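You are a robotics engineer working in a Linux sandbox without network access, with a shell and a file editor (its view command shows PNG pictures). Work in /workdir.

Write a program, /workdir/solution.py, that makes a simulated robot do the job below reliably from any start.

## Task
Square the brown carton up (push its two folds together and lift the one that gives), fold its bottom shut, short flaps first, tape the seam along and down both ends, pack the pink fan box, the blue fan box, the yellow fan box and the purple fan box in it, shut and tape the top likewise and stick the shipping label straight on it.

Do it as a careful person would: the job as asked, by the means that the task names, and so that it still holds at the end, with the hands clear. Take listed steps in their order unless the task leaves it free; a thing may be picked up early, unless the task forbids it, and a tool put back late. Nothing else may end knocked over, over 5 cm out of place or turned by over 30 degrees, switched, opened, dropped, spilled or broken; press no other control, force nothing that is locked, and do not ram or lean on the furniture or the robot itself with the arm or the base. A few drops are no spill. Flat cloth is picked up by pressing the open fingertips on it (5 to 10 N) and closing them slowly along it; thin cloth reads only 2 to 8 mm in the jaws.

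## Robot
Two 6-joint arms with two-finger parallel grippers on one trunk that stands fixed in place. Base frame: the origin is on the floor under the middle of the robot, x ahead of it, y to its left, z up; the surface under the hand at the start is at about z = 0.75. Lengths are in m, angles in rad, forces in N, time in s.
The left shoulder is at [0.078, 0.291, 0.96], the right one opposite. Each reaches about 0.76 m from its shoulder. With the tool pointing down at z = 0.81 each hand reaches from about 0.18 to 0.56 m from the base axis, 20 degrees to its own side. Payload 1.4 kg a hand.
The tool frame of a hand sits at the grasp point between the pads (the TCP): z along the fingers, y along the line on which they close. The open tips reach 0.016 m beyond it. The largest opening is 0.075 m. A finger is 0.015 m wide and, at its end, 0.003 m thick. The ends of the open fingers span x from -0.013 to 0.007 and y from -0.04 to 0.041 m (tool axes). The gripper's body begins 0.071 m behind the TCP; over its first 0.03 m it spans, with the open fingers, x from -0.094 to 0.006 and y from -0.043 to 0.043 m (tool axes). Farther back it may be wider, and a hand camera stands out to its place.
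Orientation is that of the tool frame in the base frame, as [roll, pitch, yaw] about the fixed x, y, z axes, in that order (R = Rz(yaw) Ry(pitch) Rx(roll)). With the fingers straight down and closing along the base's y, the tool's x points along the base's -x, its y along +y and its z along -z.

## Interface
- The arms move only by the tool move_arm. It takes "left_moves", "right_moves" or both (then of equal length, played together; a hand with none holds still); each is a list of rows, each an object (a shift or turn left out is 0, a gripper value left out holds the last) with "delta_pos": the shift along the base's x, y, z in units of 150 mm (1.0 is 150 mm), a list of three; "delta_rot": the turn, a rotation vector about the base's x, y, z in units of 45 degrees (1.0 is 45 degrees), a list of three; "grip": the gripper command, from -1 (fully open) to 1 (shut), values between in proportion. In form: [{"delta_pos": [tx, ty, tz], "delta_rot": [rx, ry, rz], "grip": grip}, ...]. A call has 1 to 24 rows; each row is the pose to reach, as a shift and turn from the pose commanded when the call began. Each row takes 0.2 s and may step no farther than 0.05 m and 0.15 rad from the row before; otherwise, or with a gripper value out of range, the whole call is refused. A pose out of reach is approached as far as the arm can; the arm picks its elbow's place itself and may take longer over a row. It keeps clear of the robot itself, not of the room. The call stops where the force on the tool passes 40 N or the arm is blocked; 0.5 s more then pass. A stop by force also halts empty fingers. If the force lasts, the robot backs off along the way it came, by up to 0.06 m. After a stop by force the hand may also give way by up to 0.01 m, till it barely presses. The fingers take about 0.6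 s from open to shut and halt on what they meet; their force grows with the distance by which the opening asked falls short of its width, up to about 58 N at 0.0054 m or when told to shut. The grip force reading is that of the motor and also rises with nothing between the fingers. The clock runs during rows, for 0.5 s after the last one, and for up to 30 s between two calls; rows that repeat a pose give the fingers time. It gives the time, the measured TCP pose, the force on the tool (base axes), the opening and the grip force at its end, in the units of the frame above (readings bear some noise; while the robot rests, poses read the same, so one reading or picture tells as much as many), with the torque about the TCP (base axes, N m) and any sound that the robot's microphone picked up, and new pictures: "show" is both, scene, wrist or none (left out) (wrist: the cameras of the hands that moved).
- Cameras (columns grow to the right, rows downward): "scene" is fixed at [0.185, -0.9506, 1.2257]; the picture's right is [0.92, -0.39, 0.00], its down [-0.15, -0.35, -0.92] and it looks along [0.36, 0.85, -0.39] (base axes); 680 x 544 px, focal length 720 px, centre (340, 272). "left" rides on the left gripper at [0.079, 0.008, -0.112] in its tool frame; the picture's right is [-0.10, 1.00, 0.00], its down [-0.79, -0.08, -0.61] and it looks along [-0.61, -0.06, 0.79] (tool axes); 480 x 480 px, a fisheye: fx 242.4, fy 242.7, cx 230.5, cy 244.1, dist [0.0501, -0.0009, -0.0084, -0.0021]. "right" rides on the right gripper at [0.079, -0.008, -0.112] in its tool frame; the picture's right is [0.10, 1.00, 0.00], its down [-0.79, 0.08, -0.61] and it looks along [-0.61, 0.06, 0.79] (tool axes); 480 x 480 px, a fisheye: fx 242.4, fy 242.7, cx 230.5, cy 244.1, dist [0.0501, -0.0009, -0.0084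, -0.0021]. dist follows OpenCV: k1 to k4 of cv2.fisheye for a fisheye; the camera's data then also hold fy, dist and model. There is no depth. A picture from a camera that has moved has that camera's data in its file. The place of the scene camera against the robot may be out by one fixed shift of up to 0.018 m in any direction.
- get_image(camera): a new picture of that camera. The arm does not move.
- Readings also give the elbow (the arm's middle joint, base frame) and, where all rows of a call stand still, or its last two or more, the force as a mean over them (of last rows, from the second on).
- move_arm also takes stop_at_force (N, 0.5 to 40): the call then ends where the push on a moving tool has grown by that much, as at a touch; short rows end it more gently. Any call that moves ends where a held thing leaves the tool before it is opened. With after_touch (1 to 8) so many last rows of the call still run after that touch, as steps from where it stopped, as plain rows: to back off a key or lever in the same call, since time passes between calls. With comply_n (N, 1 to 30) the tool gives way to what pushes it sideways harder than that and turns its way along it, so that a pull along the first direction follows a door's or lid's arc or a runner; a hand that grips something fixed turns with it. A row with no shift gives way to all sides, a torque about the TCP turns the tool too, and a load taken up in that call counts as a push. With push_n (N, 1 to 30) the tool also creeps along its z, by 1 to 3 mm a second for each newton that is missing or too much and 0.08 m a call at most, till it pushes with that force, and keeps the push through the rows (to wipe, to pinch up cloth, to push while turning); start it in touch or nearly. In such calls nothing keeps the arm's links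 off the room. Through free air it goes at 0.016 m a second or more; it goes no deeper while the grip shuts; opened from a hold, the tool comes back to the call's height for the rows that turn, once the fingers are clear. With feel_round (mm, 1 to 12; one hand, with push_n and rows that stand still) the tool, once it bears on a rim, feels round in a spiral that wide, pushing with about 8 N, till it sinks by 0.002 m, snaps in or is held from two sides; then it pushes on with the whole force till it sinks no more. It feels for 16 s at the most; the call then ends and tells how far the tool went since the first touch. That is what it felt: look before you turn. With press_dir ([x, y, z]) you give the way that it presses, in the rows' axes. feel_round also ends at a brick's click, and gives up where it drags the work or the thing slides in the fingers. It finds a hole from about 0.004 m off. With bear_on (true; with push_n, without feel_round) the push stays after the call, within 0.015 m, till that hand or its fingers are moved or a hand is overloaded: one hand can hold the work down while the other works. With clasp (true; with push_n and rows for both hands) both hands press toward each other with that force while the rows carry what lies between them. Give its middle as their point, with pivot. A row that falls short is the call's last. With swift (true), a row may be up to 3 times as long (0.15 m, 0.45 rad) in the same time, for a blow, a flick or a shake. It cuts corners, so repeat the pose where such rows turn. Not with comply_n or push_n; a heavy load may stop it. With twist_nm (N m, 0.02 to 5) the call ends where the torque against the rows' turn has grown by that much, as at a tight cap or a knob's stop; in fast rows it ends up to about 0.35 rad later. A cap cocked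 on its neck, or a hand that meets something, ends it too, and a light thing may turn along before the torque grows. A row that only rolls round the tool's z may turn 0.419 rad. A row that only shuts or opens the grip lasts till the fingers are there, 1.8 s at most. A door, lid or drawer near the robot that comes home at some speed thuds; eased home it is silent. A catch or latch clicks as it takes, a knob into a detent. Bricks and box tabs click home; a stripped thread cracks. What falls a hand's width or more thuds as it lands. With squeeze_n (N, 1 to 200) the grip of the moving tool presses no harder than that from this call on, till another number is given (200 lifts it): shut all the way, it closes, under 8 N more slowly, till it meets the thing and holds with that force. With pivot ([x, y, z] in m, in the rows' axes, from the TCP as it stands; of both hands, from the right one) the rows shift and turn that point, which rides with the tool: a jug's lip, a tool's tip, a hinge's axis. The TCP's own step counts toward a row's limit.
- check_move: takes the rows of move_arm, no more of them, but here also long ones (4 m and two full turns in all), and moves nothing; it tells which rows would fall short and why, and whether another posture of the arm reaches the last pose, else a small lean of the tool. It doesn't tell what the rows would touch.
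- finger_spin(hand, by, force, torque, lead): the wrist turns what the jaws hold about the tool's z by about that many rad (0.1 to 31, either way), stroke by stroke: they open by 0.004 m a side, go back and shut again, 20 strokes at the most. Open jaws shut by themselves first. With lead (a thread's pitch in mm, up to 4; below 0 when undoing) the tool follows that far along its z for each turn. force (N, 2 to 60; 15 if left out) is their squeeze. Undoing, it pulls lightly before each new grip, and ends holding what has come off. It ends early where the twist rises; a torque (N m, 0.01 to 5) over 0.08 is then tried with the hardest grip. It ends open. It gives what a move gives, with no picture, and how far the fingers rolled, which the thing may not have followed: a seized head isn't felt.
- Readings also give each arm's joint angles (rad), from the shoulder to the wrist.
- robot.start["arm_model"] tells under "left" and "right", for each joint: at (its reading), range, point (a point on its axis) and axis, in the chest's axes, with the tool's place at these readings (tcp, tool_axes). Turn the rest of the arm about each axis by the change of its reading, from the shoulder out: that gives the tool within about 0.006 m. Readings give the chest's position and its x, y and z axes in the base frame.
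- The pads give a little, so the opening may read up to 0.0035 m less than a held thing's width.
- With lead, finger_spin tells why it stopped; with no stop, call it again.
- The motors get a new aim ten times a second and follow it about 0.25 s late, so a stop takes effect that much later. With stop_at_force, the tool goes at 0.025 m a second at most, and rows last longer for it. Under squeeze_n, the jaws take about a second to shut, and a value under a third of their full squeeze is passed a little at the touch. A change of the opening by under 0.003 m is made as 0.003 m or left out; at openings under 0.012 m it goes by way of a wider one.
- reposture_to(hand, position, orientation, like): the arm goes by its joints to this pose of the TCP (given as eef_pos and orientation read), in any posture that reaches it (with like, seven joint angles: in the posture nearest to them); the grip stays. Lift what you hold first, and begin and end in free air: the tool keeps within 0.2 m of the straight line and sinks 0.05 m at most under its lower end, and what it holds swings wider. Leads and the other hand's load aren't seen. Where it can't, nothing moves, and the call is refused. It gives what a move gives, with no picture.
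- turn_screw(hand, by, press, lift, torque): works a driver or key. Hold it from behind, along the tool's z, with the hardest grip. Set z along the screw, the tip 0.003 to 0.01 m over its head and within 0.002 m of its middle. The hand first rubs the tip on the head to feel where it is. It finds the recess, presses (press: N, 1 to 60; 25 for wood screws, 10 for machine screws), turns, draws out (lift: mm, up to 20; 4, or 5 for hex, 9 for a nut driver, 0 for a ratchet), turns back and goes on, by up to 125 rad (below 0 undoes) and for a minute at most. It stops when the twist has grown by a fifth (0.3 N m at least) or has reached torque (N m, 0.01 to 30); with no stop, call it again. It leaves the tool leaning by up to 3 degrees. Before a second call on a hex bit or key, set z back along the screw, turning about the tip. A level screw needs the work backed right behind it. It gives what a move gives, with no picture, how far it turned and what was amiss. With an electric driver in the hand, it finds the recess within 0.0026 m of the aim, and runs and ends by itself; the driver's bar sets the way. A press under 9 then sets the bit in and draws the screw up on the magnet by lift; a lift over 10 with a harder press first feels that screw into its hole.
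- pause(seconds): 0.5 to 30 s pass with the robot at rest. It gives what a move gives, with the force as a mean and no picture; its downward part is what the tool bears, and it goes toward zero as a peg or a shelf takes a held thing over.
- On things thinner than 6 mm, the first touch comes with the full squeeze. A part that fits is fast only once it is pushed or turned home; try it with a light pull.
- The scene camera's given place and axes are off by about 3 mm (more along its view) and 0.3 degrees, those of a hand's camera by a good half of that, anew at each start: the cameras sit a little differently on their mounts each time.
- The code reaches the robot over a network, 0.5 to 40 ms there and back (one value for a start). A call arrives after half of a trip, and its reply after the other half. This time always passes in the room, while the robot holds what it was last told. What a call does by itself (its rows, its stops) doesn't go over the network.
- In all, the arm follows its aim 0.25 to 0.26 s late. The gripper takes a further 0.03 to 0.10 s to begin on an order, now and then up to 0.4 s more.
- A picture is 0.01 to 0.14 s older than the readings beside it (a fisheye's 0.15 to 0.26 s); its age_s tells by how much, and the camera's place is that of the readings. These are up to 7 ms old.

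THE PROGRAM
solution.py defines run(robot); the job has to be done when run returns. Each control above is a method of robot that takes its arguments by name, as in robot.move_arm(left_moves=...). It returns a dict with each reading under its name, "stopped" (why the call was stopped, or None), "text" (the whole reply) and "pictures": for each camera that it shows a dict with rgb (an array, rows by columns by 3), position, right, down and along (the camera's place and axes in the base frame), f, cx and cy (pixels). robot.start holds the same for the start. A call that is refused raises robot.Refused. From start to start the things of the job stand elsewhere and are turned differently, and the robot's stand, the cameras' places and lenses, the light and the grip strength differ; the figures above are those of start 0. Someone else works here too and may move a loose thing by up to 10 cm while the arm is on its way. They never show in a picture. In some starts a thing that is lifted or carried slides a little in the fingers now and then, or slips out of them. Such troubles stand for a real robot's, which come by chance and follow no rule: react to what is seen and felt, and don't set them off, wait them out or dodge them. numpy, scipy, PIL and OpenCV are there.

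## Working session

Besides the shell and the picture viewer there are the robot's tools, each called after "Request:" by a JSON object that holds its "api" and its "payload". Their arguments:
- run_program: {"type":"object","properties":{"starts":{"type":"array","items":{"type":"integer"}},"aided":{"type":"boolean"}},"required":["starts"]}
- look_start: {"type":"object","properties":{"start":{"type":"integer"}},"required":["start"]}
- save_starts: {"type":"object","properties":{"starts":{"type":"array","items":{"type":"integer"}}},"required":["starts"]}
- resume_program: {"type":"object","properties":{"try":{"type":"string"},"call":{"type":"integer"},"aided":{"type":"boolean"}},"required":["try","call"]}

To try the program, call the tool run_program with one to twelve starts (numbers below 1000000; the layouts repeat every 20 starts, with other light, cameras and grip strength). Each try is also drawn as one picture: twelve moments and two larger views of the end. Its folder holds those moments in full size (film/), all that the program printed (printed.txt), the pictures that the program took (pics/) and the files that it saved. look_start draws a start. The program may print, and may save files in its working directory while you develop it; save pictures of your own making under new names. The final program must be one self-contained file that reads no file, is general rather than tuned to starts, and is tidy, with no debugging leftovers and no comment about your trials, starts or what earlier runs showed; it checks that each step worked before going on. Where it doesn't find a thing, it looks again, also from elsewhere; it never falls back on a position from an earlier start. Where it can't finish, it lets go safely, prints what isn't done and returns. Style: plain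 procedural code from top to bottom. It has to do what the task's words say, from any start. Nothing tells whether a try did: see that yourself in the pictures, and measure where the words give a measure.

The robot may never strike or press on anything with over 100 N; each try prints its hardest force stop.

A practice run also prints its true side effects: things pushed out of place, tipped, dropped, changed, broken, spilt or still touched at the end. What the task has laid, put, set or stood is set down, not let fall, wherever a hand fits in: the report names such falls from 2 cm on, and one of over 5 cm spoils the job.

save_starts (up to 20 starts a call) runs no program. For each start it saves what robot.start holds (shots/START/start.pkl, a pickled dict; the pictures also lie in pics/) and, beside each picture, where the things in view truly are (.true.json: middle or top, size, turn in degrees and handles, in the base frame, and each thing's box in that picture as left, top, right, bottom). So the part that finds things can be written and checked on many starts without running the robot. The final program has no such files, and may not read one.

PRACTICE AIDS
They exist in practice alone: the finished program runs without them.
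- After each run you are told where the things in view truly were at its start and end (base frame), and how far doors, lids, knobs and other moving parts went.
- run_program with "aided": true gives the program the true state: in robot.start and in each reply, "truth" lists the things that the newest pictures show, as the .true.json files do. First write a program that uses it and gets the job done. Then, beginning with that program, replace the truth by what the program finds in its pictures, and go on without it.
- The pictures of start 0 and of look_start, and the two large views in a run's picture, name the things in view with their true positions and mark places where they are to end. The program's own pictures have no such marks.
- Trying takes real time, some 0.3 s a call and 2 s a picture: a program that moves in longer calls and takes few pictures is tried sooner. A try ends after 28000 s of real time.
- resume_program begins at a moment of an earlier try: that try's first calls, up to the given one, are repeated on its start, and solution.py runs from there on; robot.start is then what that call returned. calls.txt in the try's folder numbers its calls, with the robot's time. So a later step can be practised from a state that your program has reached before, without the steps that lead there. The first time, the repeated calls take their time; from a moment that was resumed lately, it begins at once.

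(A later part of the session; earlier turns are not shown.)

Request:
{"api": "run_program", "payload": {"starts": [0,1,2,3,4,5,6,7,8,9], "aided": true}}

```text
start 0: the program ran to its end; ended at 117 s after 47 calls; force stops 0; side effects: none; picture: runs/036_start0/film.png
truly, at the start (base frame, m): brown carton middle [0.32, -0.072, 0.752], turned -89.0 degrees; pink fan box middle [0.319, 0.108, 0.77], turned -3.0 degrees; brown carton inside top [0.275, -0.072, 0.838], turned -89.0 degrees; blue fan box middle [0.286, 0.208, 0.77], turned -5.0 degrees; yellow fan box middle [0.575, 0.018, 0.77], turned 71.0 degrees; purple fan box middle [0.529, 0.16, 0.77], turned 161.0 degrees; shipping label middle [0.677, -0.366, 0.825], turned -119.0 degrees; brown carton back wall middle [0.321, -0.242, 0.762], turned to 178.0 degrees (shut 90.0, open 0.0); brown carton left wall middle [0.319, -0.037, 0.759], turned to 2.0 degrees (shut 90.0, open 0.0); brown carton back bottom flap middle [0.227, -0.243, 0.762], turned to 0.0 degrees (shut 90.0, open 0.0); brown carton front bottom flap middle [0.226, -0.073, 0.752], turned to 0.0 degrees (shut 90.0, open 0.0); brown carton left bottom flap middle [0.229, -0.038, 0.759], turned to 0.0 degrees (shut 90.0, open 0.0); brown carton right wall middle [0.322, -0.277, 0.755], turned to 2.0 degrees (shut 90.0, open 0.0); brown carton back top flap middle [0.415, -0.241, 0.762], turned to 0.0 degrees (shut 90.0, open 0.0); brown carton front top flap middle [0.413, -0.071, 0.752], turned to 0.0 degrees (shut 90.0, open 0.0); brown carton left top flap middle [0.409, -0.036, 0.759], turned to 0.0 degrees (shut 90.0, open 0.0)
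truly, at the end (base frame, m): pink fan box middle [0.319, 0.108, 0.77], turned -3.0 degrees; blue fan box middle [0.286, 0.208, 0.77], turned -5.0 degrees; yellow fan box middle [0.575, 0.018, 0.77], turned 71.0 degrees; purple fan box middle [0.529, 0.16, 0.77], turned 161.0 degrees; shipping label middle [0.677, -0.366, 0.825], turned -119.0 degrees; red tape gun middle [0.413, -0.459, 0.779], turned 5.0 degrees; brown carton right bottom flap middle [0.232, -0.278, 0.755], turned to -0.0 degrees (shut 90.0, open 0.0); brown carton right wall middle [0.322, -0.277, 0.755], turned to 2.0 degrees (shut 90.0, open 0.0); brown carton back bottom flap middle [0.227, -0.243, 0.762], turned to 0.0 degrees (shut 90.0, open 0.0); brown carton back wall middle [0.321, -0.242, 0.762], turned to 178.0 degrees (shut 90.0, open 0.0); brown carton right top flap middle [0.412, -0.276, 0.755], turned to -0.0 degrees (shut 90.0, open 0.0); brown carton back top flap middle [0.415, -0.241, 0.762], turned to 0.0 degrees (shut 90.0, open 0.0); small pink plug middle [0.275, -0.764, 0.754], turned 0.0 degrees; small black plug middle [0.319, -0.764, 0.754], turned 0.0 degrees; small white plug middle [0.363, -0.764, 0.754], turned 0.0 degrees; small purple plug middle [0.407, -0.764, 0.754], turned 0.0 degrees
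truly, parts that move: brown carton back wall turns from 90 (shut) to 0 (open) degrees: 178 at the start, 178 to 178 on the way, 178 at the end; brown carton left wall turns from 90 (shut) to 0 (open) degrees: 2 at the start, 2 to 2 on the way, 2 at the end; brown carton back bottom flap turns from 90 (shut) to 0 (open) degrees: 0 at the start, 0 to 0 on the way, 0 at the end; brown carton front bottom flap turns from 90 (shut) to 0 (open) degrees: 0 at the start, 0 to 0 on the way, 0 at the end; brown carton left bottom flap turns from 90 (shut) to 0 (open) degrees: 0 at the start, 0 to 0 on the way, 0 at the end; brown carton right wall turns from 90 (shut) to 0 (open) degrees: 2 at the start, 2 to 2 on the way, 2 at the end; brown carton back top flap turns from 90 (shut) to 0 (open) degrees: 0 at the start, 0 to 0 on the way, 0 at the end; brown carton front top flap turns from 90 (shut) to 0 (open) degrees: 0 at the start, 0 to 0 on the way, 0 at the end

start 1: the program ran to its end; ended at 116 s after 47 calls; force stops 0; side effects: none; picture: runs/036_start1/film.png
truly, at the start (base frame, m): brown carton middle [0.325, -0.045, 0.752], turned -90.0 degrees; pink fan box middle [0.378, 0.146, 0.77], turned 169.0 degrees; brown carton inside top [0.28, -0.045, 0.838], turned -90.0 degrees; blue fan box middle [0.258, 0.155, 0.77], turned -100.0 degrees; yellow fan box middle [0.549, 0.119, 0.77], turned 55.0 degrees; purple fan box middle [0.445, 0.235, 0.77], turned 3.0 degrees; shipping label middle [0.58, -0.33, 0.825], turned -90.0 degrees; brown carton back wall middle [0.325, -0.215, 0.762], turned to 178.0 degrees (shut 90.0, open 0.0); brown carton left wall middle [0.325, -0.01, 0.759], turned to 2.0 degrees (shut 90.0, open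 0.0); brown carton back bottom flap middle [0.231, -0.215, 0.762], turned to 0.0 degrees (shut 90.0, open 0.0); brown carton front bottom flap middle [0.231, -0.045, 0.752], turned to 0.0 degrees (shut 90.0, open 0.0); brown carton back top flap middle [0.419, -0.215, 0.762], turned to 0.0 degrees (shut 90.0, open 0.0); brown carton left bottom flap middle [0.235, -0.01, 0.759], turned to 0.0 degrees (shut 90.0, open 0.0); brown carton front top flap middle [0.419, -0.045, 0.752], turned to 0.0 degrees (shut 90.0, open 0.0); brown carton left top flap middle [0.415, -0.01, 0.759], turned to 0.0 degrees (shut 90.0, open 0.0); red tape gun middle [0.359, -0.476, 0.779], turned 10.0 degrees
truly, at the end (base frame, m): pink fan box middle [0.378, 0.146, 0.77], turned 169.0 degrees; blue fan box middle [0.258, 0.155, 0.77], turned -100.0 degrees; yellow fan box middle [0.549, 0.119, 0.77], turned 55.0 degrees; purple fan box middle [0.445, 0.235, 0.77], turned 3.0 degrees; shipping label middle [0.58, -0.33, 0.825], turned -90.0 degrees; red tape gun middle [0.359, -0.476, 0.779], turned 10.0 degrees; brown carton right bottom flap middle [0.235, -0.25, 0.755], turned to -0.0 degrees (shut 90.0, open 0.0); brown carton right wall middle [0.325, -0.25, 0.755], turned to 2.0 degrees (shut 90.0, open 0.0); brown carton back bottom flap middle [0.231, -0.215, 0.762], turned to 0.0 degrees (shut 90.0, open 0.0); brown carton back wall middle [0.325, -0.215, 0.762], turned to 178.0 degrees (shut 90.0, open 0.0); brown carton right top flap middle [0.415, -0.25, 0.755], turned to -0.0 degrees (shut 90.0, open 0.0); small black plug middle [0.269, -0.714, 0.754], turned 0.0 degrees; small white plug middle [0.313, -0.714, 0.754], turned 0.0 degrees; brown carton back top flap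 middle [0.419, -0.215, 0.762], turned to 0.0 degrees (shut 90.0, open 0.0); small pink plug middle [0.225, -0.714, 0.754], turned 0.0 degrees; small purple plug middle [0.357, -0.714, 0.754], turned 0.0 degrees
truly, parts that move: brown carton back wall turns from 90 (shut) to 0 (open) degrees: 178 at the start, 178 to 178 on the way, 178 at the end; brown carton left wall turns from 90 (shut) to 0 (open) degrees: 2 at the start, 2 to 2 on the way, 2 at the end; brown carton back bottom flap turns from 90 (shut) to 0 (open) degrees: 0 at the start, 0 to 0 on the way, 0 at the end; brown carton front bottom flap turns from 90 (shut) to 0 (open) degrees: 0 at the start, 0 to 0 on the way, 0 at the end; brown carton back top flap turns from 90 (shut) to 0 (open) degrees: 0 at the start, 0 to 0 on the way, 0 at the end; brown carton left bottom flap turns from 90 (shut) to 0 (open) degrees: 0 at the start, 0 to 0 on the way, 0 at the end; brown carton front top flap turns from 90 (shut) to 0 (open) degrees: 0 at the start, 0 to 0 on the way, 0 at the end; brown carton left top flap turns from 90 (shut) to 0 (open) degrees: 0 at the start, 0 to 0 on the way, 0 at the end

start 2: the program ran to its end; ended at 117 s after 47 calls; force stops 0; side effects: none; picture: runs/036_start2/film.png
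truly, at the start (base frame, m): brown carton middle [0.31, -0.072, 0.752], turned -82.0 degrees; pink fan box middle [0.347, 0.12, 0.77], turned 3.0 degrees; brown carton inside top [0.266, -0.078, 0.838], turned -82.0 degrees; blue fan box middle [0.339, 0.217, 0.77], turned 24.0 degrees; yellow fan box middle [0.508, 0.211, 0.77], turned -56.0 degrees; purple fan box middle [0.611, 0.206, 0.77], turned -84.0 degrees; shipping label middle [0.587, -0.285, 0.825], turned -85.0 degrees; brown carton left wall middle [0.305, -0.037, 0.759], turned to 2.0 degrees (shut 90.0, open 0.0); brown carton left top flap middle [0.394, -0.025, 0.759], turned to 0.0 degrees (shut 90.0, open 0.0); brown carton front top flap middle [0.403, -0.059, 0.752], turned to 0.0 degrees (shut 90.0, open 0.0); brown carton left bottom flap middle [0.216, -0.05, 0.759], turned to 0.0 degrees (shut 90.0, open 0.0); brown carton front bottom flap middle [0.217, -0.085, 0.752], turned to 0.0 degrees (shut 90.0, open 0.0); brown carton back wall middle [0.334, -0.24, 0.762], turned to 178.0 degrees (shut 90.0, open 0.0); brown carton back top flap middle [0.427, -0.227, 0.762], turned to 0.0 degrees (shut 90.0, open 0.0); brown carton back bottom flap middle [0.241, -0.253, 0.762], turned to 0.0 degrees (shut 90.0, open 0.0); brown carton right wall middle [0.339, -0.275, 0.755], turned to 2.0 degrees (shut 90.0, open 0.0)
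truly, at the end (base frame, m): pink fan box middle [0.347, 0.12, 0.77], turned 3.0 degrees; blue fan box middle [0.339, 0.217, 0.77], turned 24.0 degrees; yellow fan box middle [0.508, 0.211, 0.77], turned -56.0 degrees; purple fan box middle [0.611, 0.206, 0.77], turned -84.0 degrees; shipping label middle [0.587, -0.285, 0.825], turned -85.0 degrees; brown carton right bottom flap middle [0.249, -0.288, 0.755], turned to -0.0 degrees (shut 90.0, open 0.0); brown carton right wall middle [0.339, -0.275, 0.755], turned to 2.0 degrees (shut 90.0, open 0.0); brown carton back bottom flap middle [0.241, -0.253, 0.762], turned to 0.0 degrees (shut 90.0, open 0.0); brown carton back wall middle [0.334, -0.24, 0.762], turned to 178.0 degrees (shut 90.0, open 0.0); red tape gun middle [0.499, -0.48, 0.779], turned 19.0 degrees; brown carton right top flap middle [0.428, -0.262, 0.755], turned to -0.0 degrees (shut 90.0, open 0.0); small pink plug middle [0.275, -0.714, 0.754], turned 0.0 degrees; small black plug middle [0.319, -0.714, 0.754], turned 0.0 degrees; brown carton back top flap middle [0.427, -0.227, 0.762], turned to 0.0 degrees (shut 90.0, open 0.0); small white plug middle [0.363, -0.714, 0.754], turned 0.0 degrees; small purple plug middle [0.407, -0.714, 0.754], turned 0.0 degrees
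truly, parts that move: brown carton left wall turns from 90 (shut) to 0 (open) degrees: 2 at the start, 2 to 2 on the way, 2 at the end; brown carton left top flap turns from 90 (shut) to 0 (open) degrees: 0 at the start, 0 to 0 on the way, 0 at the end; brown carton front top flap turns from 90 (shut) to 0 (open) degrees: 0 at the start, 0 to 0 on the way, 0 at the end; brown carton left bottom flap turns from 90 (shut) to 0 (open) degrees: 0 at the start, 0 to 0 on the way, 0 at the end; brown carton front bottom flap turns from 90 (shut) to 0 (open) degrees: 0 at the start, 0 to 0 on the way, 0 at the end; brown carton back wall turns from 90 (shut) to 0 (open) degrees: 178 at the start, 178 to 178 on the way, 178 at the end; brown carton back top flap turns from 90 (shut) to 0 (open) degrees: 0 at the start, 0 to 0 on the way, 0 at the end; brown carton back bottom flap turns from 90 (shut) to 0 (open) degrees: 0 at the start, 0 to 0 on the way, 0 at the end

start 3: the program ran to its end; ended at 118 s after 47 calls; force stops 0; side effects: none; picture: runs/036_start3/film.png
truly, at the start (base frame, m): brown carton middle [0.302, -0.025, 0.752], turned -81.0 degrees; pink fan box middle [0.255, 0.201, 0.77], turned -3.0 degrees; brown carton inside top [0.258, -0.032, 0.838], turned -81.0 degrees; blue fan box middle [0.261, 0.283, 0.77], turned -5.0 degrees; yellow fan box middle [0.488, 0.164, 0.77], turned -15.0 degrees; purple fan box middle [0.53, 0.025, 0.77], turned -88.0 degrees; shipping label middle [0.54, -0.253, 0.825], turned -91.0 degrees; brown carton left wall middle [0.297, 0.01, 0.759], turned to 2.0 degrees (shut 90.0, open 0.0); brown carton back wall middle [0.329, -0.192, 0.762], turned to 178.0 degrees (shut 90.0, open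 0.0); brown carton front top flap middle [0.395, -0.01, 0.752], turned to 0.0 degrees (shut 90.0, open 0.0); brown carton left top flap middle [0.386, 0.024, 0.759], turned to 0.0 degrees (shut 90.0, open 0.0); brown carton back top flap middle [0.421, -0.178, 0.762], turned to 0.0 degrees (shut 90.0, open 0.0); brown carton front bottom flap middle [0.209, -0.039, 0.752], turned to 0.0 degrees (shut 90.0, open 0.0); brown carton left bottom flap middle [0.208, -0.004, 0.759], turned to 0.0 degrees (shut 90.0, open 0.0); brown carton back bottom flap middle [0.236, -0.207, 0.762], turned to 0.0 degrees (shut 90.0, open 0.0); brown carton right wall middle [0.334, -0.227, 0.755], turned to 2.0 degrees (shut 90.0, open 0.0)
truly, at the end (base frame, m): pink fan box middle [0.255, 0.201, 0.77], turned -3.0 degrees; brown carton inside top [0.258, -0.032, 0.838], turned -81.0 degrees; blue fan box middle [0.261, 0.283, 0.77], turned -5.0 degrees; yellow fan box middle [0.488, 0.164, 0.77], turned -15.0 degrees; purple fan box middle [0.53, 0.025, 0.77], turned -88.0 degrees; shipping label middle [0.54, -0.253, 0.825], turned -91.0 degrees; red tape gun middle [0.33, -0.389, 0.779], turned 2.0 degrees; brown carton right bottom flap middle [0.245, -0.241, 0.755], turned to -0.0 degrees (shut 90.0, open 0.0); small black plug middle [0.269, -0.664, 0.754], turned 0.0 degrees; small white plug middle [0.313, -0.664, 0.754], turned 0.0 degrees; small pink plug middle [0.225, -0.664, 0.754], turned 0.0 degrees; small purple plug middle [0.357, -0.664, 0.754], turned 0.0 degrees; brown carton right wall middle [0.334, -0.227, 0.755], turned to 2.0 degrees (shut 90.0, open 0.0); brown carton back bottom flap middle [0.236, -0.207, 0.762], turned to 0.0 degrees (shut 90.0, open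 0.0); brown carton back wall middle [0.329, -0.192, 0.762], turned to 178.0 degrees (shut 90.0, open 0.0); brown carton right top flap middle [0.423, -0.213, 0.755], turned to -0.0 degrees (shut 90.0, open 0.0)
truly, parts that move: brown carton left wall turns from 90 (shut) to 0 (open) degrees: 2 at the start, 2 to 2 on the way, 2 at the end; brown carton back wall turns from 90 (shut) to 0 (open) degrees: 178 at the start, 178 to 178 on the way, 178 at the end; brown carton front top flap turns from 90 (shut) to 0 (open) degrees: 0 at the start, 0 to 0 on the way, 0 at the end; brown carton left top flap turns from 90 (shut) to 0 (open) degrees: 0 at the start, 0 to 0 on the way, 0 at the end; brown carton back top flap turns from 90 (shut) to 0 (open) degrees: 0 at the start, 0 to 0 on the way, 0 at the end; brown carton front bottom flap turns from 90 (shut) to 0 (open) degrees: 0 at the start, 0 to 0 on the way, 0 at the end; brown carton left bottom flap turns from 90 (shut) to 0 (open) degrees: 0 at the start, 0 to 0 on the way, 0 at the end; brown carton back bottom flap turns from 90 (shut) to 0 (open) degrees: 0 at the start, 0 to 0 on the way, 0 at the end

start 4: the program ran to its end; ended at 116 s after 47 calls; force stops 0; side effects: none; picture: runs/036_start4/film.png
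truly, at the start (base frame, m): brown carton middle [0.428, 0.013, 0.752], turned -91.0 degrees; pink fan box middle [0.398, 0.213, 0.77], turned 1.0 degrees; brown carton inside top [0.384, 0.014, 0.838], turned -91.0 degrees; blue fan box middle [0.551, 0.199, 0.77], turned 1.0 degrees; yellow fan box middle [0.678, 0.098, 0.77], turned -98.0 degrees; purple fan box middle [0.611, 0.278, 0.77], turned 176.0 degrees; shipping label middle [0.774, -0.289, 0.825], turned -117.0 degrees; brown carton back bottom flap middle [0.332, -0.155, 0.762], turned to 0.0 degrees (shut 90.0, open 0.0); brown carton right bottom flap middle [0.335, -0.19, 0.755], turned to -0.0 degrees (shut 90.0, open 0.0); brown carton back wall middle [0.426, -0.157, 0.762], turned to 178.0 degrees (shut 90.0, open 0.0); brown carton right wall middle [0.425, -0.192, 0.755], turned to 2.0 degrees (shut 90.0, open 0.0); brown carton front bottom flap middle [0.334, 0.015, 0.752], turned to 0.0 degrees (shut 90.0, open 0.0); brown carton left bottom flap middle [0.339, 0.05, 0.759], turned to 0.0 degrees (shut 90.0, open 0.0); brown carton left wall middle [0.429, 0.048, 0.759], turned to 2.0 degrees (shut 90.0, open 0.0); brown carton back top flap middle [0.52, -0.158, 0.762], turned to 0.0 degrees (shut 90.0, open 0.0); brown carton right top flap middle [0.515, -0.193, 0.755], turned to -0.0 degrees (shut 90.0, open 0.0)
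truly, at the end (base frame, m): pink fan box middle [0.398, 0.213, 0.77], turned 1.0 degrees; brown carton inside top [0.384, 0.014, 0.838], turned -91.0 degrees; blue fan box middle [0.551, 0.199, 0.77], turned 1.0 degrees; yellow fan box middle [0.678, 0.098, 0.77], turned -98.0 degrees; purple fan box middle [0.611, 0.278, 0.77], turned 176.0 degrees; shipping label middle [0.774, -0.289, 0.825], turned -117.0 degrees; small pink plug middle [0.375, -0.664, 0.754], turned 0.0 degrees; red tape gun middle [0.503, -0.365, 0.779], turned 15.0 degrees; small black plug middle [0.419, -0.664, 0.754], turned 0.0 degrees; brown carton right bottom flap middle [0.335, -0.19, 0.755], turned to -0.0 degrees (shut 90.0, open 0.0); small white plug middle [0.463, -0.664, 0.754], turned 0.0 degrees; brown carton back bottom flap middle [0.332, -0.155, 0.762], turned to 0.0 degrees (shut 90.0, open 0.0); brown carton right wall middle [0.425, -0.192, 0.755], turned to 2.0 degrees (shut 90.0, open 0.0); small purple plug middle [0.507, -0.664, 0.754], turned 0.0 degrees; brown carton back wall middle [0.426, -0.157, 0.762], turned to 178.0 degrees (shut 90.0, open 0.0); brown carton right top flap middle [0.515, -0.193, 0.755], turned to -0.0 degrees (shut 90.0, open 0.0)
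truly, parts that move: brown carton back bottom flap turns from 90 (shut) to 0 (open) degrees: 0 at the start, 0 to 0 on the way, 0 at the end; brown carton right bottom flap turns from 90 (shut) to 0 (open) degrees: -0 at the start, -0 to -0 on the way, -0 at the end; brown carton back wall turns from 90 (shut) to 0 (open) degrees: 178 at the start, 178 to 178 on the way, 178 at the end; brown carton right wall turns from 90 (shut) to 0 (open) degrees: 2 at the start, 2 to 2 on the way, 2 at the end; brown carton front bottom flap turns from 90 (shut) to 0 (open) degrees: 0 at the start, 0 to 0 on the way, 0 at the end; brown carton left bottom flap turns from 90 (shut) to 0 (open) degrees: 0 at the start, 0 to 0 on the way, 0 at the end; brown carton left wall turns from 90 (shut) to 0 (open) degrees: 2 at the start, 2 to 2 on the way, 2 at the end; brown carton back top flap turns from 90 (shut) to 0 (open) degrees: 0 at the start, 0 to 0 on the way, 0 at the end

start 5: the program ran to its end; ended at 118 s after 47 calls; force stops 0; side effects: none; picture: runs/036_start5/film.png
truly, at the start (base frame, m): brown carton middle [0.377, -0.137, 0.752], turned -82.0 degrees; pink fan box middle [0.515, 0.05, 0.77], turned 14.0 degrees; brown carton inside top [0.333, -0.143, 0.838], turned -82.0 degrees; blue fan box middle [0.485, 0.15, 0.77], turned -15.0 degrees; yellow fan box middle [0.674, 0.089, 0.77], turned -117.0 degrees; purple fan box middle [0.677, -0.098, 0.77], turned 100.0 degrees; shipping label middle [0.783, -0.406, 0.825], turned -110.0 degrees; brown carton left bottom flap middle [0.283, -0.115, 0.759], turned to 0.0 degrees (shut 90.0, open 0.0); brown carton front bottom flap middle [0.284, -0.15, 0.752], turned to 0.0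 degrees (shut 90.0, open 0.0); brown carton left wall middle [0.372, -0.103, 0.759], turned to 2.0 degrees (shut 90.0, open 0.0); brown carton back bottom flap middle [0.306, -0.318, 0.762], turned to 0.0 degrees (shut 90.0, open 0.0); brown carton left top flap middle [0.461, -0.091, 0.759], turned to 0.0 degrees (shut 90.0, open 0.0); brown carton front top flap middle [0.47, -0.125, 0.752], turned to 0.0 degrees (shut 90.0, open 0.0); brown carton back wall middle [0.399, -0.306, 0.762], turned to 178.0 degrees (shut 90.0, open 0.0); brown carton right bottom flap middle [0.315, -0.353, 0.755], turned to -0.0 degrees (shut 90.0, open 0.0); brown carton right wall middle [0.404, -0.341, 0.755], turned to 2.0 degrees (shut 90.0, open 0.0)
truly, at the end (base frame, m): pink fan box middle [0.515, 0.05, 0.77], turned 14.0 degrees; brown carton inside top [0.333, -0.143, 0.838], turned -82.0 degrees; blue fan box middle [0.485, 0.15, 0.77], turned -15.0 degrees; yellow fan box middle [0.674, 0.089, 0.77], turned -117.0 degrees; purple fan box middle [0.677, -0.098, 0.77], turned 100.0 degrees; shipping label middle [0.783, -0.406, 0.825], turned -110.0 degrees; brown carton right bottom flap middle [0.315, -0.353, 0.755], turned to -0.0 degrees (shut 90.0, open 0.0); brown carton back bottom flap middle [0.306, -0.318, 0.762], turned to 0.0 degrees (shut 90.0, open 0.0); brown carton right wall middle [0.404, -0.341, 0.755], turned to 2.0 degrees (shut 90.0, open 0.0); brown carton back wall middle [0.399, -0.306, 0.762], turned to 178.0 degrees (shut 90.0, open 0.0); brown carton right top flap middle [0.493, -0.329, 0.755], turned to -0.0 degrees (shut 90.0, open 0.0); brown carton back top flap middle [0.492, -0.293, 0.762], turned to 0.0 degrees (shut 90.0, open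 0.0); red tape gun middle [0.529, -0.593, 0.779], turned 33.0 degrees; brown carton front bottom flap middle [0.284, -0.15, 0.752], turned to 0.0 degrees (shut 90.0, open 0.0); brown carton left bottom flap middle [0.283, -0.115, 0.759], turned to 0.0 degrees (shut 90.0, open 0.0); small pink plug middle [0.375, -0.814, 0.754], turned 0.0 degrees
truly, parts that move: brown carton left bottom flap turns from 90 (shut) to 0 (open) degrees: 0 at the start, 0 to 0 on the way, 0 at the end; brown carton front bottom flap turns from 90 (shut) to 0 (open) degrees: 0 at the start, 0 to 0 on the way, 0 at the end; brown carton left wall turns from 90 (shut) to 0 (open) degrees: 2 at the start, 2 to 2 on the way, 2 at the end; brown carton back bottom flap turns from 90 (shut) to 0 (open) degrees: 0 at the start, 0 to 0 on the way, 0 at the end; brown carton left top flap turns from 90 (shut) to 0 (open) degrees: 0 at the start, 0 to 0 on the way, 0 at the end; brown carton front top flap turns from 90 (shut) to 0 (open) degrees: 0 at the start, 0 to 0 on the way, 0 at the end; brown carton back wall turns from 90 (shut) to 0 (open) degrees: 178 at the start, 178 to 178 on the way, 178 at the end; brown carton right bottom flap turns from 90 (shut) to 0 (open) degrees: -0 at the start, -0 to -0 on the way, -0 at the end

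start 6: the program ran to its end; ended at 118 s after 47 calls; force stops 0; side effects: none; picture: runs/036_start6/film.png
truly, at the start (base frame, m): brown carton middle [0.337, -0.079, 0.752], turned -85.0 degrees; pink fan box middle [0.331, 0.144, 0.77], turned -5.0 degrees; brown carton inside top [0.292, -0.082, 0.838], turned -85.0 degrees; blue fan box middle [0.328, 0.228, 0.77], turned -10.0 degrees; yellow fan box middle [0.494, 0.122, 0.77], turned -5.0 degrees; purple fan box middle [0.477, 0.219, 0.77], turned -3.0 degrees; shipping label middle [0.64, -0.327, 0.825], turned -85.0 degrees; brown carton left wall middle [0.334, -0.044, 0.759], turned to 2.0 degrees (shut 90.0, open 0.0); brown carton left bottom flap middle [0.244, -0.051, 0.759], turned to 0.0 degrees (shut 90.0, open 0.0); brown carton front bottom flap middle [0.243, -0.087, 0.752], turned to 0.0 degrees (shut 90.0, open 0.0); brown carton left top flap middle [0.423, -0.036, 0.759], turned to 0.0 degrees (shut 90.0, open 0.0); brown carton front top flap middle [0.43, -0.071, 0.752], turned to 0.0 degrees (shut 90.0, open 0.0); brown carton back wall middle [0.351, -0.248, 0.762], turned to 178.0 degrees (shut 90.0, open 0.0); brown carton back bottom flap middle [0.257, -0.256, 0.762], turned to 0.0 degrees (shut 90.0, open 0.0); brown carton back top flap middle [0.444, -0.24, 0.762], turned to 0.0 degrees (shut 90.0, open 0.0); red tape gun middle [0.398, -0.455, 0.779], turned 17.0 degrees
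truly, at the end (base frame, m): pink fan box middle [0.331, 0.144, 0.77], turned -5.0 degrees; brown carton inside top [0.292, -0.082, 0.838], turned -85.0 degrees; blue fan box middle [0.328, 0.228, 0.77], turned -10.0 degrees; yellow fan box middle [0.494, 0.122, 0.77], turned -5.0 degrees; purple fan box middle [0.477, 0.219, 0.77], turned -3.0 degrees; shipping label middle [0.64, -0.327, 0.825], turned -85.0 degrees; red tape gun middle [0.398, -0.455, 0.779], turned 17.0 degrees; brown carton right bottom flap middle [0.264, -0.291, 0.755], turned to -0.0 degrees (shut 90.0, open 0.0); brown carton back bottom flap middle [0.257, -0.256, 0.762], turned to 0.0 degrees (shut 90.0, open 0.0); brown carton back wall middle [0.351, -0.248, 0.762], turned to 178.0 degrees (shut 90.0, open 0.0); brown carton back top flap middle [0.444, -0.24, 0.762], turned to 0.0 degrees (shut 90.0, open 0.0); small pink plug middle [0.275, -0.714, 0.754], turned 0.0 degrees; small black plug middle [0.319, -0.714, 0.754], turned 0.0 degrees; small white plug middle [0.363, -0.714, 0.754], turned 0.0 degrees; small purple plug middle [0.407, -0.714, 0.754], turned 0.0 degrees; brown carton front bottom flap middle [0.243, -0.087, 0.752], turned to 0.0 degrees (shut 90.0, open 0.0)
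truly, parts that move: brown carton left wall turns from 90 (shut) to 0 (open) degrees: 2 at the start, 2 to 2 on the way, 2 at the end; brown carton left bottom flap turns from 90 (shut) to 0 (open) degrees: 0 at the start, 0 to 0 on the way, 0 at the end; brown carton front bottom flap turns from 90 (shut) to 0 (open) degrees: 0 at the start, 0 to 0 on the way, 0 at the end; brown carton left top flap turns from 90 (shut) to 0 (open) degrees: 0 at the start, 0 to 0 on the way, 0 at the end; brown carton front top flap turns from 90 (shut) to 0 (open) degrees: 0 at the start, 0 to 0 on the way, 0 at the end; brown carton back wall turns from 90 (shut) to 0 (open) degrees: 178 at the start, 178 to 178 on the way, 178 at the end; brown carton back bottom flap turns from 90 (shut) to 0 (open) degrees: 0 at the start, 0 to 0 on the way, 0 at the end; brown carton back top flap turns from 90 (shut) to 0 (open) degrees: 0 at the start, 0 to 0 on the way, 0 at the end

start 7: the program ran to its end; ended at 117 s after 47 calls; force stops 0; side effects: none; picture: runs/036_start7/film.png
truly, at the start (base frame, m): brown carton middle [0.376, -0.057, 0.752], turned -81.0 degrees; pink fan box middle [0.393, 0.149, 0.77], turned 171.0 degrees; brown carton inside top [0.332, -0.064, 0.838], turned -81.0 degrees; blue fan box middle [0.352, 0.269, 0.77], turned 172.0 degrees; yellow fan box middle [0.578, 0.168, 0.77], turned -1.0 degrees; purple fan box middle [0.614, -0.007, 0.77], turned -91.0 degrees; shipping label middle [0.702, -0.299, 0.825], turned -86.0 degrees; brown carton front bottom flap middle [0.283, -0.071, 0.752], turned to 0.0 degrees (shut 90.0, open 0.0); brown carton left bottom flap middle [0.281, -0.036, 0.759], turned to 0.0 degrees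 (shut 90.0, open 0.0); brown carton left wall middle [0.37, -0.022, 0.759], turned to 2.0 degrees (shut 90.0, open 0.0); brown carton back bottom flap middle [0.309, -0.239, 0.762], turned to 0.0 degrees (shut 90.0, open 0.0); brown carton back wall middle [0.402, -0.225, 0.762], turned to 178.0 degrees (shut 90.0, open 0.0); brown carton left top flap middle [0.459, -0.009, 0.759], turned to 0.0 degrees (shut 90.0, open 0.0); brown carton front top flap middle [0.468, -0.043, 0.752], turned to 0.0 degrees (shut 90.0, open 0.0); brown carton right bottom flap middle [0.318, -0.273, 0.755], turned to -0.0 degrees (shut 90.0, open 0.0); brown carton right wall middle [0.407, -0.26, 0.755], turned to 2.0 degrees (shut 90.0, open 0.0)
truly, at the end (base frame, m): pink fan box middle [0.393, 0.149, 0.77], turned 171.0 degrees; brown carton inside top [0.332, -0.064, 0.838], turned -81.0 degrees; blue fan box middle [0.352, 0.269, 0.77], turned 172.0 degrees; yellow fan box middle [0.578, 0.168, 0.77], turned -1.0 degrees; purple fan box middle [0.614, -0.007, 0.77], turned -91.0 degrees; shipping label middle [0.702, -0.299, 0.825], turned -86.0 degrees; brown carton right bottom flap middle [0.318, -0.273, 0.755], turned to -0.0 degrees (shut 90.0, open 0.0); brown carton back bottom flap middle [0.309, -0.239, 0.762], turned to 0.0 degrees (shut 90.0, open 0.0); brown carton right wall middle [0.407, -0.26, 0.755], turned to 2.0 degrees (shut 90.0, open 0.0); brown carton back wall middle [0.402, -0.225, 0.762], turned to 178.0 degrees (shut 90.0, open 0.0); small pink plug middle [0.325, -0.714, 0.754], turned 0.0 degrees; small black plug middle [0.369, -0.714, 0.754], turned 0.0 degrees; red tape gun middle [0.558, -0.481, 0.779], turned -12.0 degrees; small white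 plug middle [0.413, -0.714, 0.754], turned 0.0 degrees; brown carton right top flap middle [0.496, -0.246, 0.755], turned to -0.0 degrees (shut 90.0, open 0.0); small purple plug middle [0.457, -0.714, 0.754], turned 0.0 degrees
truly, parts that move: brown carton front bottom flap turns from 90 (shut) to 0 (open) degrees: 0 at the start, 0 to 0 on the way, 0 at the end; brown carton left bottom flap turns from 90 (shut) to 0 (open) degrees: 0 at the start, 0 to 0 on the way, 0 at the end; brown carton left wall turns from 90 (shut) to 0 (open) degrees: 2 at the start, 2 to 2 on the way, 2 at the end; brown carton back bottom flap turns from 90 (shut) to 0 (open) degrees: 0 at the start, 0 to 0 on the way, 0 at the end; brown carton back wall turns from 90 (shut) to 0 (open) degrees: 178 at the start, 178 to 178 on the way, 178 at the end; brown carton left top flap turns from 90 (shut) to 0 (open) degrees: 0 at the start, 0 to 0 on the way, 0 at the end; brown carton front top flap turns from 90 (shut) to 0 (open) degrees: 0 at the start, 0 to 0 on the way, 0 at the end; brown carton right bottom flap turns from 90 (shut) to 0 (open) degrees: -0 at the start, -0 to -0 on the way, -0 at the end

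start 8: the program ran to its end; ended at 117 s after 47 calls; force stops 0; side effects: none; picture: runs/036_start8/film.png
truly, at the start (base frame, m): brown carton middle [0.349, -0.012, 0.752], turned -78.0 degrees; pink fan box middle [0.429, 0.197, 0.77], turned -18.0 degrees; brown carton inside top [0.305, -0.022, 0.838], turned -78.0 degrees; blue fan box middle [0.363, 0.296, 0.77], turned -176.0 degrees; yellow fan box middle [0.627, 0.143, 0.77], turned -168.0 degrees; purple fan box middle [0.585, 0.262, 0.77], turned 5.0 degrees; shipping label middle [0.737, -0.292, 0.825], turned -122.0 degrees; brown carton back bottom flap middle [0.293, -0.198, 0.762], turned to 0.0 degrees (shut 90.0, open 0.0); brown carton back wall middle [0.385, -0.178, 0.762], turned to 178.0 degrees (shut 90.0, open 0.0); brown carton front bottom flap middle [0.257, -0.032, 0.752], turned to 0.0 degrees (shut 90.0, open 0.0); brown carton left bottom flap middle [0.254, 0.003, 0.759], turned to 0.0 degrees (shut 90.0, open 0.0); brown carton left wall middle [0.342, 0.022, 0.759], turned to 2.0 degrees (shut 90.0, open 0.0); brown carton back top flap middle [0.477, -0.158, 0.762], turned to 0.0 degrees (shut 90.0, open 0.0); brown carton front top flap middle [0.441, 0.008, 0.752], turned to 0.0 degrees (shut 90.0, open 0.0); brown carton left top flap middle [0.429, 0.041, 0.759], turned to 0.0 degrees (shut 90.0, open 0.0); red tape gun middle [0.465, -0.471, 0.779], turned 2.0 degrees
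truly, at the end (base frame, m): brown carton middle [0.349, -0.012, 0.752], turned -78.0 degrees; pink fan box middle [0.429, 0.197, 0.77], turned -18.0 degrees; brown carton inside top [0.305, -0.022, 0.838], turned -78.0 degrees; blue fan box middle [0.363, 0.296, 0.77], turned -176.0 degrees; yellow fan box middle [0.627, 0.143, 0.77], turned -168.0 degrees; purple fan box middle [0.585, 0.262, 0.77], turned 5.0 degrees; shipping label middle [0.737, -0.292, 0.825], turned -122.0 degrees; red tape gun middle [0.465, -0.471, 0.779], turned 2.0 degrees; small pink plug middle [0.325, -0.664, 0.754], turned 0.0 degrees; small black plug middle [0.369, -0.664, 0.754], turned 0.0 degrees; brown carton right bottom flap middle [0.305, -0.231, 0.755], turned to -0.0 degrees (shut 90.0, open 0.0); small white plug middle [0.413, -0.664, 0.754], turned 0.0 degrees; brown carton back bottom flap middle [0.293, -0.198, 0.762], turned to 0.0 degrees (shut 90.0, open 0.0); brown carton right wall middle [0.393, -0.213, 0.755], turned to 2.0 degrees (shut 90.0, open 0.0); small purple plug middle [0.457, -0.664, 0.754], turned 0.0 degrees; brown carton back wall middle [0.385, -0.178, 0.762], turned to 178.0 degrees (shut 90.0, open 0.0)
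truly, parts that move: brown carton back bottom flap turns from 90 (shut) to 0 (open) degrees: 0 at the start, 0 to 0 on the way, 0 at the end; brown carton back wall turns from 90 (shut) to 0 (open) degrees: 178 at the start, 178 to 178 on the way, 178 at the end; brown carton front bottom flap turns from 90 (shut) to 0 (open) degrees: 0 at the start, 0 to 0 on the way, 0 at the end; brown carton left bottom flap turns from 90 (shut) to 0 (open) degrees: 0 at the start, 0 to 0 on the way, 0 at the end; brown carton left wall turns from 90 (shut) to 0 (open) degrees: 2 at the start, 2 to 2 on the way, 2 at the end; brown carton back top flap turns from 90 (shut) to 0 (open) degrees: 0 at the start, 0 to 0 on the way, 0 at the end; brown carton front top flap turns from 90 (shut) to 0 (open) degrees: 0 at the start, 0 to 0 on the way, 0 at the end; brown carton left top flap turns from 90 (shut) to 0 (open) degrees: 0 at the start, 0 to 0 on the way, 0 at the end

start 9: the program ran to its end; ended at 116 s after 47 calls; force stops 0; side effects: none; picture: runs/036_start9/film.png
truly, at the start (base frame, m): brown carton middle [0.34, -0.085, 0.752], turned -68.0 degrees; pink fan box middle [0.429, 0.137, 0.77], turned 171.0 degrees; brown carton inside top [0.299, -0.102, 0.838], turned -68.0 degrees; blue fan box middle [0.276, 0.166, 0.77], turned -23.0 degrees; yellow fan box middle [0.56, 0.081, 0.77], turned -71.0 degrees; purple fan box middle [0.553, 0.249, 0.77], turned -45.0 degrees; shipping label middle [0.68, -0.322, 0.825], turned -119.0 degrees; brown carton left wall middle [0.327, -0.052, 0.759], turned to 2.0 degrees (shut 90.0, open 0.0); brown carton left bottom flap middle [0.244, -0.086, 0.759], turned to 0.0 degrees (shut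 90.0, open 0.0); brown carton front bottom flap middle [0.253, -0.12, 0.752], turned to 0.0 degrees (shut 90.0, open 0.0); brown carton left top flap middle [0.411, -0.019, 0.759], turned to 0.0 degrees (shut 90.0, open 0.0); brown carton front top flap middle [0.427, -0.05, 0.752], turned to 0.0 degrees (shut 90.0, open 0.0); brown carton back wall middle [0.404, -0.243, 0.762], turned to 178.0 degrees (shut 90.0, open 0.0); brown carton back bottom flap middle [0.316, -0.278, 0.762], turned to 0.0 degrees (shut 90.0, open 0.0); brown carton right wall middle [0.417, -0.275, 0.755], turned to 2.0 degrees (shut 90.0, open 0.0); brown carton right bottom flap middle [0.333, -0.309, 0.755], turned to -0.0 degrees (shut 90.0, open 0.0)
truly, at the end (base frame, m): pink fan box middle [0.429, 0.137, 0.77], turned 171.0 degrees; brown carton inside top [0.299, -0.102, 0.838], turned -68.0 degrees; blue fan box middle [0.276, 0.166, 0.77], turned -23.0 degrees; yellow fan box middle [0.56, 0.081, 0.77], turned -71.0 degrees; purple fan box middle [0.553, 0.249, 0.77], turned -45.0 degrees; shipping label middle [0.68, -0.322, 0.825], turned -119.0 degrees; red tape gun middle [0.391, -0.464, 0.779], turned -1.0 degrees; brown carton right bottom flap middle [0.333, -0.309, 0.755], turned to -0.0 degrees (shut 90.0, open 0.0); brown carton back bottom flap middle [0.316, -0.278, 0.762], turned to 0.0 degrees (shut 90.0, open 0.0); brown carton right wall middle [0.417, -0.275, 0.755], turned to 2.0 degrees (shut 90.0, open 0.0); brown carton back wall middle [0.404, -0.243, 0.762], turned to 178.0 degrees (shut 90.0, open 0.0); small pink plug middle [0.275, -0.714, 0.754], turned 0.0 degrees; small black plug middle [0.319, -0.714, 0.754], turned 0.0 degrees; small white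 plug middle [0.363, -0.714, 0.754], turned 0.0 degrees; small purple plug middle [0.407, -0.714, 0.754], turned 0.0 degrees; brown carton right top flap middle [0.5, -0.242, 0.755], turned to -0.0 degrees (shut 90.0, open 0.0)
truly, parts that move: brown carton left wall turns from 90 (shut) to 0 (open) degrees: 2 at the start, 2 to 2 on the way, 2 at the end; brown carton left bottom flap turns from 90 (shut) to 0 (open) degrees: 0 at the start, 0 to 0 on the way, 0 at the end; brown carton front bottom flap turns from 90 (shut) to 0 (open) degrees: 0 at the start, 0 to 0 on the way, 0 at the end; brown carton left top flap turns from 90 (shut) to 0 (open) degrees: 0 at the start, 0 to 0 on the way, 0 at the end; brown carton front top flap turns from 90 (shut) to 0 (open) degrees: 0 at the start, 0 to 0 on the way, 0 at the end; brown carton back wall turns from 90 (shut) to 0 (open) degrees: 178 at the start, 178 to 178 on the way, 178 at the end; brown carton back bottom flap turns from 90 (shut) to 0 (open) degrees: 0 at the start, 0 to 0 on the way, 0 at the end; brown carton right wall turns from 90 (shut) to 0 (open) degrees: 2 at the start, 2 to 2 on the way, 2 at the end
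```

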